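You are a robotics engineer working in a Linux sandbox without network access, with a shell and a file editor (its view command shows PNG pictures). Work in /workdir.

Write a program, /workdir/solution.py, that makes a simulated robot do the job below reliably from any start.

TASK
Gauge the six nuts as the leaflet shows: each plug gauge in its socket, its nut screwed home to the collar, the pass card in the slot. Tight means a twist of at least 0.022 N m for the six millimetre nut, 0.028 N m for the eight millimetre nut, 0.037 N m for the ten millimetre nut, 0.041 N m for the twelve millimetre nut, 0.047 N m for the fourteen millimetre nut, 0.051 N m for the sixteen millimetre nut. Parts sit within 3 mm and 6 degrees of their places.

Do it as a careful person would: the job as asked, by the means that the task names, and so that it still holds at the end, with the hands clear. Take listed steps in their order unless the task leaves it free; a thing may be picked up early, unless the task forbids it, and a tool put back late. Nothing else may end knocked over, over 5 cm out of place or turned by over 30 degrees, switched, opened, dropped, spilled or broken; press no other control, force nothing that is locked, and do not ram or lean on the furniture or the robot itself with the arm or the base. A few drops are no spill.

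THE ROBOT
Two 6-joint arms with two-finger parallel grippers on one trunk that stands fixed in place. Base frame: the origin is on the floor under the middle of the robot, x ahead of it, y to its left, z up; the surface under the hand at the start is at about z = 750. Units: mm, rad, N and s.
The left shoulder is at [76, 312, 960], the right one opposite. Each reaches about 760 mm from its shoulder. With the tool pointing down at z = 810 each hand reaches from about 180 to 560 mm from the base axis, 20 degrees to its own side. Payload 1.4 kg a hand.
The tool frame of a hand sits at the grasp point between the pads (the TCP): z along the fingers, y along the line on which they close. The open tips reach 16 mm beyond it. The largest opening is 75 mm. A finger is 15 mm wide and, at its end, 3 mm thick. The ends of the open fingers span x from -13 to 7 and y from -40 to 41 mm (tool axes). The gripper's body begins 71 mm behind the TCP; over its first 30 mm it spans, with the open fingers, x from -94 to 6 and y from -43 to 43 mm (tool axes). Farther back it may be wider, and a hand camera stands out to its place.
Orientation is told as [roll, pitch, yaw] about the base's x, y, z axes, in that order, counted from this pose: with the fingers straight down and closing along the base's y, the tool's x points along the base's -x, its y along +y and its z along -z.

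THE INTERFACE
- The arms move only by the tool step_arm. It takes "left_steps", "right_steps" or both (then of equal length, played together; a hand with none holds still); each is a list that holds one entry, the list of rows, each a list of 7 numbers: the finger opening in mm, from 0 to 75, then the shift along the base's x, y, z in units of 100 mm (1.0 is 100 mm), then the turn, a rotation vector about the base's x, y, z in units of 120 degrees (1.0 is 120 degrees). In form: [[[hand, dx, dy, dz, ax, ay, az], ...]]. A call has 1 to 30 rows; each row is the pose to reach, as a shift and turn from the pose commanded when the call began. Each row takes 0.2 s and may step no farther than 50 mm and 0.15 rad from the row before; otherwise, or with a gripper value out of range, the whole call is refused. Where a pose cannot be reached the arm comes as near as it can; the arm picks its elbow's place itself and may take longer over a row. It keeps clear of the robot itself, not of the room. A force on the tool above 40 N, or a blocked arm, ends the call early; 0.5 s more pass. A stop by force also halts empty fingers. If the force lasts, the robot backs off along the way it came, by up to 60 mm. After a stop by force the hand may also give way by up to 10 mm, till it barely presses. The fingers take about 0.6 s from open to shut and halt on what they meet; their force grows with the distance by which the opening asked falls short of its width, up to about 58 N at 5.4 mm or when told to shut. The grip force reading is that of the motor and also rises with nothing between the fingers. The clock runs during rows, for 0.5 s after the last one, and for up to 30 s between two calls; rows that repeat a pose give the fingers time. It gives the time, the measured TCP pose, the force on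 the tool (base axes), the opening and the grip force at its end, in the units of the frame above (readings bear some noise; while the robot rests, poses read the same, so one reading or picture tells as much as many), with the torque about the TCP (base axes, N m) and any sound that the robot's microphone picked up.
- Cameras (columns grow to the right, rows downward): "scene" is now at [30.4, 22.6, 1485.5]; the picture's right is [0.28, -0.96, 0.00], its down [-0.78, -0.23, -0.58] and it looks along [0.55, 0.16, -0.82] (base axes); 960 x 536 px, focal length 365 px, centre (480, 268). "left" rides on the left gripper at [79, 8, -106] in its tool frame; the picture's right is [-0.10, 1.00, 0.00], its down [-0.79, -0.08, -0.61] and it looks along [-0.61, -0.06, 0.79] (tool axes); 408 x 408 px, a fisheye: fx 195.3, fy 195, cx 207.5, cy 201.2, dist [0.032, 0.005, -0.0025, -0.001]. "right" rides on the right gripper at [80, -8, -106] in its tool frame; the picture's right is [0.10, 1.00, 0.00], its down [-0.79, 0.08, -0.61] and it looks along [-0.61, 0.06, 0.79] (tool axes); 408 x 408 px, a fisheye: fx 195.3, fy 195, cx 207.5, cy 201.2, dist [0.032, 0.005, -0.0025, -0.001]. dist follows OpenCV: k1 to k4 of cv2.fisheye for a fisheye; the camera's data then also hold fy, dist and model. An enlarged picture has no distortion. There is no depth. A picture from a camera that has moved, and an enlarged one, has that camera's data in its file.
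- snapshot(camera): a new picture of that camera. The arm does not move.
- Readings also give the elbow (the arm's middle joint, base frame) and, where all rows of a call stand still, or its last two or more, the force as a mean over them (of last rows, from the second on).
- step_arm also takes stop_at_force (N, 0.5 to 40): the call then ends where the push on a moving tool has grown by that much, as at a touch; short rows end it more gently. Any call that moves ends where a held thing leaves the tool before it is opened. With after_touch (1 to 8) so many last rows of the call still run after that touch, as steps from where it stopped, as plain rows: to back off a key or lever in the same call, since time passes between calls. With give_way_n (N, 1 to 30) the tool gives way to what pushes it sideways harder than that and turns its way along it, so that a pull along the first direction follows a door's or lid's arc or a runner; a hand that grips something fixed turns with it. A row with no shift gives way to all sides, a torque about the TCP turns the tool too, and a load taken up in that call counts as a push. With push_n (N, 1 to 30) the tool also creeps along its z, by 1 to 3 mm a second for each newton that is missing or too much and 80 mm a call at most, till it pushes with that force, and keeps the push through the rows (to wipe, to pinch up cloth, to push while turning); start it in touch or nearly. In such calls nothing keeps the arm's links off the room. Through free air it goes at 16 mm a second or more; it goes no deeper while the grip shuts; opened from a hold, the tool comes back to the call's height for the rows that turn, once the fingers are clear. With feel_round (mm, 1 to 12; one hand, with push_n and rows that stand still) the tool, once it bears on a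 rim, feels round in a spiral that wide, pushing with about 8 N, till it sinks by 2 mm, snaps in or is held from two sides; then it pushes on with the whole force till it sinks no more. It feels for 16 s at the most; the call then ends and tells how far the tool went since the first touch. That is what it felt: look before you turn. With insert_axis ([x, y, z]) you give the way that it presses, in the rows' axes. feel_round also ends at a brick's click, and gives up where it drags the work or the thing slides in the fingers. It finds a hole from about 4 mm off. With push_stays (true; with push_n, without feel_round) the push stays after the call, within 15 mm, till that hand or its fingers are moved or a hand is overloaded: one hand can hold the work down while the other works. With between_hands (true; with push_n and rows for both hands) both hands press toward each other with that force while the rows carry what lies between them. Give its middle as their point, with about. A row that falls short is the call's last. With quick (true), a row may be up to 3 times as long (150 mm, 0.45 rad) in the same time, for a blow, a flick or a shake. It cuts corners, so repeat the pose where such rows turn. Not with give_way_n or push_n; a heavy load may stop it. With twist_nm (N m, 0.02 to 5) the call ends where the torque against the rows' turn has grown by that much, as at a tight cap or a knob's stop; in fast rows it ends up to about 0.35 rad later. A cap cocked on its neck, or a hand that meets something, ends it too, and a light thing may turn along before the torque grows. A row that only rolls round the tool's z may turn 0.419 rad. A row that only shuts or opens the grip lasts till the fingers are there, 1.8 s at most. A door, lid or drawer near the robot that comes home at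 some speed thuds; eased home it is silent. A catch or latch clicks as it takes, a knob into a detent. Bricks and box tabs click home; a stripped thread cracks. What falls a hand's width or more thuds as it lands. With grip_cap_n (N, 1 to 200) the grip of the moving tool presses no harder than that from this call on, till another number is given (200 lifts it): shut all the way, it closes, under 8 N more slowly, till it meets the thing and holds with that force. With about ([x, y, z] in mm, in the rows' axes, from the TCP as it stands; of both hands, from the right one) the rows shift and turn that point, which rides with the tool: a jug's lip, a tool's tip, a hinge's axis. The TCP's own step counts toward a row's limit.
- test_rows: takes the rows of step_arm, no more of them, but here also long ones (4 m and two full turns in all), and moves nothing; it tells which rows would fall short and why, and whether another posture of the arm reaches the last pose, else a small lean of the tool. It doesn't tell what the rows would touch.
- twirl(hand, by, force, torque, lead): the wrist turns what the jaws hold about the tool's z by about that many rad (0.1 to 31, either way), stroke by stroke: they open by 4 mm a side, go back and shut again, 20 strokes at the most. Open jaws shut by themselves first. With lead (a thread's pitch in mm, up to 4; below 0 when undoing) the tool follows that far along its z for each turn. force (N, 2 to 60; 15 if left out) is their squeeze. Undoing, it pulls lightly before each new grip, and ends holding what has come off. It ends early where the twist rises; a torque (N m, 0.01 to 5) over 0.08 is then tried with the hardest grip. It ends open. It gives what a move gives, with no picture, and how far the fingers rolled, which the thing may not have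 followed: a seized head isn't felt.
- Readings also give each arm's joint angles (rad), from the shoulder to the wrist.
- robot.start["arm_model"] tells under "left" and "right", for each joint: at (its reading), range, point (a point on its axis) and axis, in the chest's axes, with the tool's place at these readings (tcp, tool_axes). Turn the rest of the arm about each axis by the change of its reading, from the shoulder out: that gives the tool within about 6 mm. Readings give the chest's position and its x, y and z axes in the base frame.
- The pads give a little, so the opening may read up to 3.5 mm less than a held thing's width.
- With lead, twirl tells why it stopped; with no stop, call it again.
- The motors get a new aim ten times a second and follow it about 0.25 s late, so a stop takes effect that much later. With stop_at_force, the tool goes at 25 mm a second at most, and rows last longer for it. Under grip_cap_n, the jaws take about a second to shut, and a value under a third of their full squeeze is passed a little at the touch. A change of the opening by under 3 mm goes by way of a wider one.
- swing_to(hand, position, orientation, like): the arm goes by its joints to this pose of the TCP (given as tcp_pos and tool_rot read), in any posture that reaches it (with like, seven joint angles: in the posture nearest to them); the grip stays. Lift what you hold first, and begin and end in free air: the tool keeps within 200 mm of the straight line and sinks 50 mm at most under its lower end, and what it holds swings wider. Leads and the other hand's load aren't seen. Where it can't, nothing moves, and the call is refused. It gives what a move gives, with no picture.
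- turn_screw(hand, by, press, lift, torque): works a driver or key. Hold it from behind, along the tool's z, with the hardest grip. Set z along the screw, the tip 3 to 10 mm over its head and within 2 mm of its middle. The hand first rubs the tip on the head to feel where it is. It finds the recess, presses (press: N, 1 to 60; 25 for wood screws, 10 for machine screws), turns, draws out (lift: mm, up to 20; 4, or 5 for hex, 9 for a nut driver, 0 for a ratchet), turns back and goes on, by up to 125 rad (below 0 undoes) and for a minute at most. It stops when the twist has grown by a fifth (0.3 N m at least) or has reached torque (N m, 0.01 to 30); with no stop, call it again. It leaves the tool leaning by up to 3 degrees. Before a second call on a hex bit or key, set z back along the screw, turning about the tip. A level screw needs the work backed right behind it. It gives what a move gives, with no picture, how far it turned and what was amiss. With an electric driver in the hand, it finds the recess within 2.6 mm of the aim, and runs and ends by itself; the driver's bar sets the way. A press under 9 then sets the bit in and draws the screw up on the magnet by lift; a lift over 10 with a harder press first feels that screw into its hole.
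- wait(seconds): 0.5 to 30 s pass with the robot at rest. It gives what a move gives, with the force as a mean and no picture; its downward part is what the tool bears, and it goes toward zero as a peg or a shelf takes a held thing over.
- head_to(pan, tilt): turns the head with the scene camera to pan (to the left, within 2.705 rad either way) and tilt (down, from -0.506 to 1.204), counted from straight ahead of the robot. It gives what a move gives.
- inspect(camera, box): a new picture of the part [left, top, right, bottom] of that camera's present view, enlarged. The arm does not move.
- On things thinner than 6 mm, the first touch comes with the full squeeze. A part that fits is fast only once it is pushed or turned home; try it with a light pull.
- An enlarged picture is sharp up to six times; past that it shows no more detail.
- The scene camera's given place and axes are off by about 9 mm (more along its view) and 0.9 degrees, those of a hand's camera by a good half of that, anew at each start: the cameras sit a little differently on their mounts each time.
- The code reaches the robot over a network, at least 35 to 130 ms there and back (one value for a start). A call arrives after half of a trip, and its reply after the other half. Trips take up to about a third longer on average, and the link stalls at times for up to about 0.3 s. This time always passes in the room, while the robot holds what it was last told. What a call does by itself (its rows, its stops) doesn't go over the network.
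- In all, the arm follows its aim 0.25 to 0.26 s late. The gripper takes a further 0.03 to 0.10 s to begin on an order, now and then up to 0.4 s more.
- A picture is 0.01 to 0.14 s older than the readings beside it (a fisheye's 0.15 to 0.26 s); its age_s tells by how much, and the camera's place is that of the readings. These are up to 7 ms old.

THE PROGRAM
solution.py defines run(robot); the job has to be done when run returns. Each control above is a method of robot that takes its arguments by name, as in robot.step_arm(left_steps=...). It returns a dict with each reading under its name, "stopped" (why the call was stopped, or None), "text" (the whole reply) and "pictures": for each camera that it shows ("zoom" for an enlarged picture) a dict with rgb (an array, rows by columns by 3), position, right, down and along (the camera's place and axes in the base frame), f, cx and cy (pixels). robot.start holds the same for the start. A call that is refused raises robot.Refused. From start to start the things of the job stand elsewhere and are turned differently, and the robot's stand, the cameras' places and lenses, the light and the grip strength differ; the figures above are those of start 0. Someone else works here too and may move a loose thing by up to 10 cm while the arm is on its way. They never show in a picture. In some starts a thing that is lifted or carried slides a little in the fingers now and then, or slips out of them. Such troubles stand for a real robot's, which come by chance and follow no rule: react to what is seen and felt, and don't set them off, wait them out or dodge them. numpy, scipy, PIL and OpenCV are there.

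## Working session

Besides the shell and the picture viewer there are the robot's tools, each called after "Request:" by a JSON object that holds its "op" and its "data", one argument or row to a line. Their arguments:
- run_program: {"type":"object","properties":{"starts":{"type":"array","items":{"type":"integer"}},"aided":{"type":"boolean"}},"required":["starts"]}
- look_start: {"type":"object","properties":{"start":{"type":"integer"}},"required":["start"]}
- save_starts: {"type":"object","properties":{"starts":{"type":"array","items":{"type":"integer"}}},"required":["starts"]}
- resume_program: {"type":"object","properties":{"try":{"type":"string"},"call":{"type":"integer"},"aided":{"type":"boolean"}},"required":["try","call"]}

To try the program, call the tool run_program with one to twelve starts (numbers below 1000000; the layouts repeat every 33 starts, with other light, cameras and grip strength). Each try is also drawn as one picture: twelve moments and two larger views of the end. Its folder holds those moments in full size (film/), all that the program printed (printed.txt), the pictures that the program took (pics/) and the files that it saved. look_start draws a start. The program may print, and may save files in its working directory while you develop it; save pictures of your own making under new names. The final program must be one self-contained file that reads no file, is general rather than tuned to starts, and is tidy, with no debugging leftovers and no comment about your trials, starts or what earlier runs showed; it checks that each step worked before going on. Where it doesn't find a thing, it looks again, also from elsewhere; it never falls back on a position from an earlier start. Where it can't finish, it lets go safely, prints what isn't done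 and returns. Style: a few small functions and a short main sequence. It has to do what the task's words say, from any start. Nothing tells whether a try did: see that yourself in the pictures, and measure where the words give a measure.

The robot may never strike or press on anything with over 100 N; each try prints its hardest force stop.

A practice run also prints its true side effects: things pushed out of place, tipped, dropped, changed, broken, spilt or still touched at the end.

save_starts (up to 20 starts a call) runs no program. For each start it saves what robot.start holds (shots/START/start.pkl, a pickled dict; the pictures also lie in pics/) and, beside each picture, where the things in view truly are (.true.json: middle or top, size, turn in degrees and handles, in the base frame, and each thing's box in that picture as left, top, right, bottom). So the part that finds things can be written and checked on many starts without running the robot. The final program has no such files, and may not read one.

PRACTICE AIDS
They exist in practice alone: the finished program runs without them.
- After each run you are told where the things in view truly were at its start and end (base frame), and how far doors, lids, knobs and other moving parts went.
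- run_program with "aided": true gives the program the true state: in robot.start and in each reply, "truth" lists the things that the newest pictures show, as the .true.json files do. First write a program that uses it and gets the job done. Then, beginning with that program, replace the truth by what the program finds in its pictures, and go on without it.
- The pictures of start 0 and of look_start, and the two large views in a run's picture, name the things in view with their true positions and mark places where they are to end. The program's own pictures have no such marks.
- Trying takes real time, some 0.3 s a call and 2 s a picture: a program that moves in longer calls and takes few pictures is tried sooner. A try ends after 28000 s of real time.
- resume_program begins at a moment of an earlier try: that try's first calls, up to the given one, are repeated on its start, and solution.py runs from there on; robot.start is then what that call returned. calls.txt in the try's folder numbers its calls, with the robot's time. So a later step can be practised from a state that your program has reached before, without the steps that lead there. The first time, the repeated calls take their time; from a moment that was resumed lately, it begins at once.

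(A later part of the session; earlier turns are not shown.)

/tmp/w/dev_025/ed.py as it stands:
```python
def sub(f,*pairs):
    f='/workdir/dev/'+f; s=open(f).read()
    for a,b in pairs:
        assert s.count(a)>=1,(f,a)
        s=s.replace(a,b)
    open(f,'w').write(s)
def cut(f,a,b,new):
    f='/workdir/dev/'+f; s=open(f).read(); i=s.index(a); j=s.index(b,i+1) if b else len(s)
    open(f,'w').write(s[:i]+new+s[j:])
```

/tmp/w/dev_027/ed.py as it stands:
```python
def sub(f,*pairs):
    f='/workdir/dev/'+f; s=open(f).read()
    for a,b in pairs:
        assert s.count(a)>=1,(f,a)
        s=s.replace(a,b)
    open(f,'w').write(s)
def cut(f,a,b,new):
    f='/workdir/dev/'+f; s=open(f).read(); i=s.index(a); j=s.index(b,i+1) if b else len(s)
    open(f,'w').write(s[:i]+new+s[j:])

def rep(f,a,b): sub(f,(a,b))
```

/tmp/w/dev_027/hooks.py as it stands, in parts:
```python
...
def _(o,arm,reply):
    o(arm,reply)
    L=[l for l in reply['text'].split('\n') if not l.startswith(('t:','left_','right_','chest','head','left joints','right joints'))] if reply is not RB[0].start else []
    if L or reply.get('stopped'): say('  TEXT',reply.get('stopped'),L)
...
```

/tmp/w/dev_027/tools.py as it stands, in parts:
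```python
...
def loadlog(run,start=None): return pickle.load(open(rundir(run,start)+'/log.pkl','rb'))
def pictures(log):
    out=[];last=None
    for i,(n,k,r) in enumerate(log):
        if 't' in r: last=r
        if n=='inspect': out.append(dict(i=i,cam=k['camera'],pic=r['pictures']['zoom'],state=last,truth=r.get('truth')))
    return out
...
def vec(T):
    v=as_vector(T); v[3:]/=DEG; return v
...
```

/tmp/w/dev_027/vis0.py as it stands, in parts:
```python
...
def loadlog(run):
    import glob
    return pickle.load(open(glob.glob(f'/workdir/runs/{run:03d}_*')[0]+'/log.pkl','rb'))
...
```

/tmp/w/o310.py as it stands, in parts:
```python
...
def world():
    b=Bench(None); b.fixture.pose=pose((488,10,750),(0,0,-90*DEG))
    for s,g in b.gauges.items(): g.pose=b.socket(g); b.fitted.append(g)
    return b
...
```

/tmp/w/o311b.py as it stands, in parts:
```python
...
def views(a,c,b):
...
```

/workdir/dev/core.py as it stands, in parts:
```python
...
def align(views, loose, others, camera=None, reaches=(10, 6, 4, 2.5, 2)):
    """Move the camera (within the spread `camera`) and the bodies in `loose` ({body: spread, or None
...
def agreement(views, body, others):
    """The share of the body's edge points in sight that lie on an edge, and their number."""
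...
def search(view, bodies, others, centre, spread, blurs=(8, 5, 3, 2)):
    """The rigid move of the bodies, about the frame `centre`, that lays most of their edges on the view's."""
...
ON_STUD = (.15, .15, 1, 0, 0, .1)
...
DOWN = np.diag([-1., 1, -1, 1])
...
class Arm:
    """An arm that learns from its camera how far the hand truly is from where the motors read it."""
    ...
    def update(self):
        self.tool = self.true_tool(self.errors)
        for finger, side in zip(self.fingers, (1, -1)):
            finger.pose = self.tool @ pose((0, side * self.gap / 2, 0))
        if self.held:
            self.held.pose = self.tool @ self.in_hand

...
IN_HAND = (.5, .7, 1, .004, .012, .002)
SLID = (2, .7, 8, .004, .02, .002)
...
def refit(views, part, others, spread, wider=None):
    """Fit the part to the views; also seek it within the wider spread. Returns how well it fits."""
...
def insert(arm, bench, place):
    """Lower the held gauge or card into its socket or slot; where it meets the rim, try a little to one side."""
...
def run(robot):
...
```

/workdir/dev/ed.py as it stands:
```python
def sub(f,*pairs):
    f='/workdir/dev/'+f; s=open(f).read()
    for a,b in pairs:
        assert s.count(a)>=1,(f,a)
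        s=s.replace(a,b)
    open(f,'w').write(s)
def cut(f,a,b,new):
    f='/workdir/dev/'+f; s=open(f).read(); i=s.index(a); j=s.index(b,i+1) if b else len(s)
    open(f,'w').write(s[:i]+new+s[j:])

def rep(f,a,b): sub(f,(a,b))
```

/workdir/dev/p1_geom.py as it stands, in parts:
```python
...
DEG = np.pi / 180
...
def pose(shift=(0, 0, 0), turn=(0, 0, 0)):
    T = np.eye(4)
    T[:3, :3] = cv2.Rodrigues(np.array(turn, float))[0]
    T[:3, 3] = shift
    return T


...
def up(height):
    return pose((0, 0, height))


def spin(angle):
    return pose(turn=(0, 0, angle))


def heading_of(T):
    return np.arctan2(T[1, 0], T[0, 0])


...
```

```bash
cd /workdir/dev; python3 - <<'E'
from ed import *
rep('hooks.py',"""    o(arm,reply)
    L=""","""    arm.reply=reply; o(arm,reply)
    L=""")
E
cat > /tmp/w/o311e.py <<'E'
from o311b import *
log=loadlog(27,23); arm=Arm(type('R',(),dict(start=log[0][2])),'right')
for a,c,gap,lift,spread,wide in ((1337,1338,9.8,8.4,IN_HAND,SLID),(1345,1346,19.8,0,ON_STUD,(.2,.2,3,0,0,.3))):
    b=world(); V=views(a,c,b); g,n=b.gauges[6],b.nuts[6]
    tool=V[1].pose@inv(arm.camera); F=arm.fingers
    def put(T):
        for f,s in zip(F,(1,-1)): f.pose=T@pose((0,s*gap/2,0))
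    put(tool); tool=search(V[0],F,[],tool,(4,4,4,.01,.01,.01),(12,6,3,2))@tool; put(tool)
    print(a,'fingers',[round(agreement(V,f,[])[0],2) for f in F])
    others=b.things+F; n.pose=up(lift)@n.pose; align(V,{n:(1,1,1,.01,.01,.1)},others,reaches=(5,3,2)); n0=n.pose
    if lift:
        n0=n0@spin(60*DEG*np.round(heading_of(inv(n0)@tool@DOWN)/(60*DEG))); n.pivot=15
    for k in range(14):
        n.pose=n0; q0=agreement(V,n,others); q=refit(V,n,others,spread,wide); print('  true %.2f/%d'%q0,'-> %.2f/%d'%agreement(V,n,others),vec(inv(n0)@n.pose))
    for dz in (5,10,15,18,19,20,21,22,25):
        n.pose=n0@up(dz); align(V,{n:np.minimum(wide,np.multiply(spread,3))},others,reaches=(5,3,2)); print('  at',dz,'%.2f/%d'%agreement(V,n,others),vec(inv(n0)@n.pose))
E
cd /tmp/w; python3 o311e.py; cat rp.py; cat slides.py
```

```text
1337 fingers [np.float64(0.19), np.float64(0.49)]
  true 0.87/218 -> 0.87/216 [ 0.14  0.09 -0.1  -0.04  0.39 -0.  ]
  true 0.87/218 -> 0.87/216 [ 0.14  0.09 -0.1  -0.04  0.39 -0.  ]
  true 0.87/218 -> 0.87/216 [ 0.14  0.09 -0.1  -0.04  0.39 -0.  ]
  true 0.87/218 -> 0.87/216 [ 0.14  0.09 -0.1  -0.04  0.39 -0.  ]
  true 0.87/218 -> 0.87/216 [ 0.14  0.09 -0.1  -0.04  0.39 -0.  ]
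  true 0.87/218 -> 0.87/216 [ 0.14  0.09 -0.1  -0.04  0.39 -0.  ]
  true 0.87/218 -> 0.87/216 [ 0.14  0.09 -0.1  -0.04  0.39 -0.  ]
  true 0.87/218 -> 0.87/216 [ 0.14  0.09 -0.1  -0.04  0.39 -0.  ]
  true 0.87/218 -> 0.87/216 [ 0.14  0.09 -0.1  -0.04  0.39 -0.  ]
  true 0.87/218 -> 0.87/216 [ 0.14  0.09 -0.1  -0.04  0.39 -0.  ]
  true 0.87/218 -> 0.87/216 [ 0.14  0.09 -0.1  -0.04  0.39 -0.  ]
  true 0.87/218 -> 0.87/216 [ 0.14  0.09 -0.1  -0.04  0.39 -0.  ]
  true 0.87/218 -> 0.87/216 [ 0.14  0.09 -0.1  -0.04  0.39 -0.  ]
  true 0.87/218 -> 0.87/216 [ 0.14  0.09 -0.1  -0.04  0.39 -0.  ]
  at 5 0.52/198 [ 0.82  0.41  4.04 -0.   -0.23  0.  ]
  at 10 0.42/178 [ 0.31  0.18  9.5  -0.   -0.06  0.  ]
  at 15 0.52/162 [ 0.47 -0.14 15.17  0.01  0.95 -0.  ]
  at 18 0.55/166 [-0.12 -0.22 18.1  -0.02  0.82  0.  ]
  at 19 0.54/158 [ 0.67 -0.08 18.37  0.01 -0.28 -0.  ]
  at 20 0.41/150 [-0.1  -0.05 20.38  0.   -0.27 -0.  ]
  at 21 0.39/152 [-0.51 -0.11 20.69  0.01 -0.32 -0.  ]
  at 22 0.37/135 [-1.42  0.03 21.68 -0.03  0.37  0.  ]
  at 25 0.31/65 [ 0.72 -0.34 24.04 -0.01 -0.07  0.  ]
1345 fingers [np.float64(0.26), np.float64(0.52)]
  true 0.88/232 -> 0.88/232 [ 0.    0.01 -0.    0.   -0.    0.04]
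  true 0.88/232 -> 0.88/232 [ 0.    0.01 -0.    0.   -0.    0.04]
  true 0.88/232 -> 0.88/232 [ 0.    0.01 -0.    0.   -0.    0.04]
  true 0.88/232 -> 0.88/232 [ 0.    0.01 -0.    0.   -0.    0.04]
  true 0.88/232 -> 0.88/232 [ 0.    0.01 -0.    0.   -0.    0.04]
  true 0.88/232 -> 0.88/232 [ 0.    0.01 -0.    0.   -0.    0.04]
  true 0.88/232 -> 0.88/232 [ 0.    0.01 -0.    0.   -0.    0.04]
  true 0.88/232 -> 0.88/232 [ 0.    0.01 -0.    0.   -0.    0.04]
  true 0.88/232 -> 0.88/232 [ 0.    0.01 -0.    0.   -0.    0.04]
  true 0.88/232 -> 0.88/232 [ 0.    0.01 -0.    0.   -0.    0.04]
  true 0.88/232 -> 0.88/232 [ 0.    0.01 -0.    0.   -0.    0.04]
  true 0.88/232 -> 0.88/232 [ 0.    0.01 -0.    0.   -0.    0.04]
  true 0.88/232 -> 0.88/232 [ 0.    0.01 -0.    0.   -0.    0.04]
  true 0.88/232 -> 0.88/232 [ 0.    0.01 -0.    0.   -0.    0.04]
  at 5 0.59/232 [ 0.03 -0.01  4.57 -0.   -0.   -0.17]
  at 10 0.48/232 [ 0.01 -0.01 10.11  0.   -0.   -0.25]
  at 15 0.38/232 [ 0.06 -0.08 15.12  0.   -0.   -6.48]
  at 18 0.34/232 [ 0.03 -0.07 18.    0.   -0.   -8.04]
  at 19 0.36/234 [  0.08  -0.18  19.7    0.    -0.   -17.03]
  at 20 0.42/234 [ -0.    -0.1   20.58   0.    -0.   -14.49]
  at 21 0.70/230 [  0.21  -0.43  21.07   0.    -0.   -30.65]
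  at 22 0.66/230 [  0.21  -0.43  21.49   0.    -0.   -30.62]
  at 25 0.57/230 [  0.19  -0.4   24.14   0.    -0.   -30.67]
import runpy,pickle
d=runpy.run_path('/workdir/solution.py')
L=pickle.load(open('/workdir/runs/024_start12/log.pkl','rb'))
class R:
    class Refused(Exception): pass
    start=L[0][2]; n=0
    def __getattr__(s,name):
        def f(**k):
            R.n+=1; assert L[R.n][0]==name; return L[R.n][2]
        return f
d['run'](R())
import re,glob,numpy as np
lat={'gauge':[],'nut':[],'card':[]}
for f in sorted(glob.glob('/workdir/runs/020_*/dbg.txt')+glob.glob('/workdir/runs/017_*/dbg.txt')):
    L=open(f).read().split('\n'); out=[]
    for i,l in enumerate(L):
        if re.search(r'grip \(0, (60|25)\)',l) and 'rise' in ''.join(L[i+1:i+3]):
            tot=np.zeros(6); name=None; r=[x for x in L[i+1:i+3] if 'rise' in x][0]; rv=np.array(re.search(r'\[(.*?)\]',r)[1].split(),float)
            for m in L[i+2:i+12]:
                if 'lower' in m or 'Mishap' in m or 'Trying' in m: break
                k=re.search(r'refit (M\d+ \w+|pass card) q(\S+) \[(.*?)\]',m)
                if k and name in (None,k[1]): name=k[1]; tot+=np.array(k[3].split(),float)
            if name: lat[name.split()[1]].append(np.hypot(*rv[:2]))
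            if np.abs(tot[:3]).max()>2.5 or np.abs(tot[3:]).max()>4: out.append(f'{name} {tot.round(0)}')
    print(f.split('/')[3],'; '.join(out))
for k,v in lat.items(): print(k,len(v),np.percentile(v,[25,50,75,90,100]))
```

```bash
cd /workdir/runs; python3 - <<'E'
import glob,re,numpy as np
for d in sorted(glob.glob('02[0357]_start*')):
    try: L=open(d+'/dbg.txt').read().split('\n')
    except: continue
    for i,l in enumerate(L):
        m=re.search(r'^(\d+)\s+refit (M\d+ \w+|pass card) q([\d.]+) \[(.*?)\]',l)
        if m:
            v=np.array(m[4].split(),float)
            held='sight' in L[i+1] and L[i+1].split()[0]==m[1]
            if np.linalg.norm(v[:3])>3 and (held or 'THREAD' in L[i+1]): print(d,'held' if held else 'stud',m[1],m[2],m[3],v, L[i+1].split()[-1] if not held else '')
E
```

```text
020_start138 held 315 M6 gauge 0.91 [ 3.6 -0.2 -1.6 -0.   0.5 -0. ] 
020_start139 held 1299 M10 nut 0.95 [ -0.3  -0.2 -14.   -0.5  -2.6  -0. ] 
020_start141 held 756 M16 nut 0.83 [ 2.6  0.3 -2.   0.  -1.3  0.1] 
020_start165 held 44 M16 gauge 0.92 [ 0.6 -0.2 -3.3  0.  -1.5 -0.1] 
020_start165 held 94 M14 gauge 0.94 [ 2.   0.  -4.3 -0.3 -0.4  0.1] 
020_start166 held 52 M16 gauge 0.92 [ 1.7  0.1 -3.7 -0.  -0.5 -0.1] 
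020_start167 held 106 M14 gauge 0.86 [ 1.5 -0.1 -4.2 -0.  -0.5  0. ] 
020_start167 held 559 M14 nut 0.97 [ 0.5  0.3 -3.4  0.  -0.2 -0.1] 
020_start167 held 1430 pass card 0.88 [ 4.5 -0.5 -5.5  0.4  0.4  0. ] 
020_start168 held 214 M10 gauge 0.96 [ 1.2  0.4 -4.4 -0.  -2.3 -0.2] 
020_start168 held 1436 pass card 0.93 [ 3.   1.6 -0.4  0.1  1.1 -0. ] 
020_start170 held 1477 pass card 0.90 [ 4.5 -1.1 -3.9 -0.   0.8 -0.2] 
020_start173 held 109 M14 gauge 0.96 [ 3.7  0.9 -8.8  0.1 -2.3 -0.1] 
020_start173 held 380 M12 nut 0.92 [-0.2  1.2 -3.2 -0.2  0.4 -0.1] 
020_start173 stud 417 M12 nut 0.86 [ 0.2 -0.1 -3.9 -0.   0.  -0.8] 10.41
020_start175 held 362 M12 nut 0.96 [ 1.1  0.4 -3.2 -0.1 -0.6 -0.1] 
023_start232 held 108 pass card 0.99 [ 6.9 -1.2 -3.7 -0.  -2.1  0. ] 
023_start238 held 99 pass card 0.79 [ 2.1 -1.7 -6.5  0.3 -3.3  0. ] 
023_start238 held 103 pass card 0.93 [-0.5  0.4  7.4  0.  -1.9  0.3] 
025_start45 held 45 M16 gauge 0.95 [ 3.3 -0.4 -5.2  0.  -0.1  0.2] 
025_start45 held 199 M10 gauge 0.95 [  1.2   0.1 -12.3  -0.2  -5.4  -0. ] 
025_start46 held 98 M14 gauge 0.93 [ 1.5  0.  -4.1 -0.1 -0.3  0.1] 
025_start50 stud 828 M16 nut 0.82 [ 0.3 -0.  -4.6  0.   0.   0.4] 11.34
025_start50 held 1210 M8 nut 0.77 [-1.9 -0.7 -4.1  0.   0.6  0.1] 
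025_start51 held 1168 M8 nut 0.92 [ 3.6 -0.1 -0.   0.3  2.9  0.1] 
025_start52 stud 397 M12 nut 0.78 [ 0.3 -0.4  6.3  0.   0.  -2.2] 15.7
025_start52 stud 419 M12 nut 0.85 [ 0.4 -0.2 -3.4 -0.   0.   0.1] 10.45
025_start53 held 93 M14 gauge 0.98 [ 1.3 -0.1 -3.3 -0.2 -0.9  0.1] 
025_start53 held 732 M16 nut 0.95 [ 0.2  0.5 -3.2 -0.2 -1.2 -0.1] 
027_start26 held 212 M10 gauge 0.95 [ 2.9 -0.1 -1.   0.3 -0.5 -0.1] 
027_start26 held 1586 pass card 0.94 [ 2.3 -0.1 -6.8  0.4  0.9 -0.2] 
027_start27 held 159 M12 gauge 0.88 [  2.9   0.4 -15.8  -0.1  -1.3  -0.1] 
027_start30 held 254 M8 gauge 0.97 [ 1.8  0.  -9.6  0.  -2.   0. ] 
027_start30 stud 663 M14 nut 0.80 [  0.    0.    8.8  -0.    0.  -30.4] 12.14
027_start30 stud 691 M14 nut 0.87 [ 0.5  0.1 -8.1 -0.   0.  24.4] 0.09
027_start31 held 382 M12 nut 0.94 [ 5.8  1.3 -2.  -0.3  1.6  0. ] 
027_start31 held 400 M12 nut 0.84 [-4.8 -0.5  0.9  0.1 -1.2 -0.1] 
027_start31 held 571 M14 nut 0.84 [ 2.6  0.4 -1.5  0.1 -1.3 -0. ] 
027_start32 held 750 M16 nut 0.97 [ 1.3 -0.8 -2.7 -0.2 -0.6  0. ] 
027_start32 held 1559 pass card 0.94 [ 3.1 -1.1 -0.9 -0.  -1.5  0.1] 
```

```bash
cat > /tmp/w/coll27.py <<'E'
import sys,os,pickle,copy; sys.path.insert(0,'/workdir/dev')
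os.environ['OMP_NUM_THREADS']='1'
from tools import *
cv2.setNumThreads(1)
def go(start):
    log=loadlog(27,start); core.RANDOM=np.random.default_rng(0)
    class R:
        class Refused(Exception): pass
        n=0
        def __getattr__(s,name):
            def f(**k):
                R.n+=1; assert log[R.n][0]==name,(R.n,name); return log[R.n][2]
            return f
    R.start=log[0][2]; data=[]; rivals=[]
    def snap(views,others): return [(v.pose.copy()) for v in views],[(t.name,None if t.pose is None else t.pose.copy()) for t in others]
    def refit2(views, part, others, spread, wider=None):
        before = part.pose
        stud='nut' in part.name and spread is ON_STUD
        if stud: rec=dict(n=R.n,name=part.name,wide=bool(wider),snap=snap(views,others)); data.append(rec)
        align(views, {part: spread}, others, reaches=(5, 3, 2))
        (quality,count), found = agreement(views, part, others), part.pose
        if wider and quality < .93:
            part.pose = before
            part.pose = search(views[-1], [part], others, before @ up(part.pivot), wider) @ before
            align(views, {part: np.minimum(wider, np.multiply(spread, 3))}, others, reaches=(5, 3, 2))
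            rival,c2 = agreement(views, part, others)
            rivals.append((R.n,part.name,stud,quality,count,rival,c2,vec(up(-part.pivot)@inv(before)@part.pose@up(part.pivot))))
            if rival > quality + .06:
                found,quality=part.pose,rival
        part.pose = found
        if stud: rec.update(q=quality,pose=found)
        return quality
    core.refit=refit2
    try: core.run(R())
    except Exception as e: print(start,'EXC',repr(e))
    for d in data: d['pics']=[log[d['n']-1][2]['pictures']['zoom'],log[d['n']][2]['pictures']['zoom']]
    pickle.dump((data,rivals),open(f'/tmp/w/stud_{start}.pkl','wb')); print(start,R.n,len(log),len(data),flush=True)
for s in sys.argv[1:]: go(int(s))
E
cd /tmp/w; export OMP_NUM_THREADS=1 OPENBLAS_NUM_THREADS=1; (time python3 coll27.py 30 23 24 25 26 27 > c1.txt 2>&1 &) ; time python3 coll27.py 31 28 29 32 47 50 > c2.txt 2>&1; sleep 5; cat c1.txt c2.txt
```

```text
Mishap: the M8 nut is not where it was
All six nuts are gauged.
30 1615 1616 63
Mishap: the M8 nut is not where it was
All six nuts are gauged.
23 1630 1631 65
Mishap: the M8 nut is not where it was
All six nuts are gauged.
24 1593 1594 61
All six nuts are gauged.
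25 1609 1610 65
All six nuts are gauged.
26 1626 1627 68
All six nuts are gauged.
31 1562 1563 63
Mishap: the M6 nut is not where it was
All six nuts are gauged.
28 1612 1613 61
Mishap: the M8 nut is not where it was
All six nuts are gauged.
29 1664 1665 65
Mishap: the M8 nut is not where it was
All six nuts are gauged.
32 1627 1628 64
Mishap: there is no room to move the M6 nut
All six nuts are gauged.
47 1600 1601 64
All six nuts are gauged.
50 1607 1608 63
real	7m32.907s
user	7m15.971s
sys	0m10.570s
```

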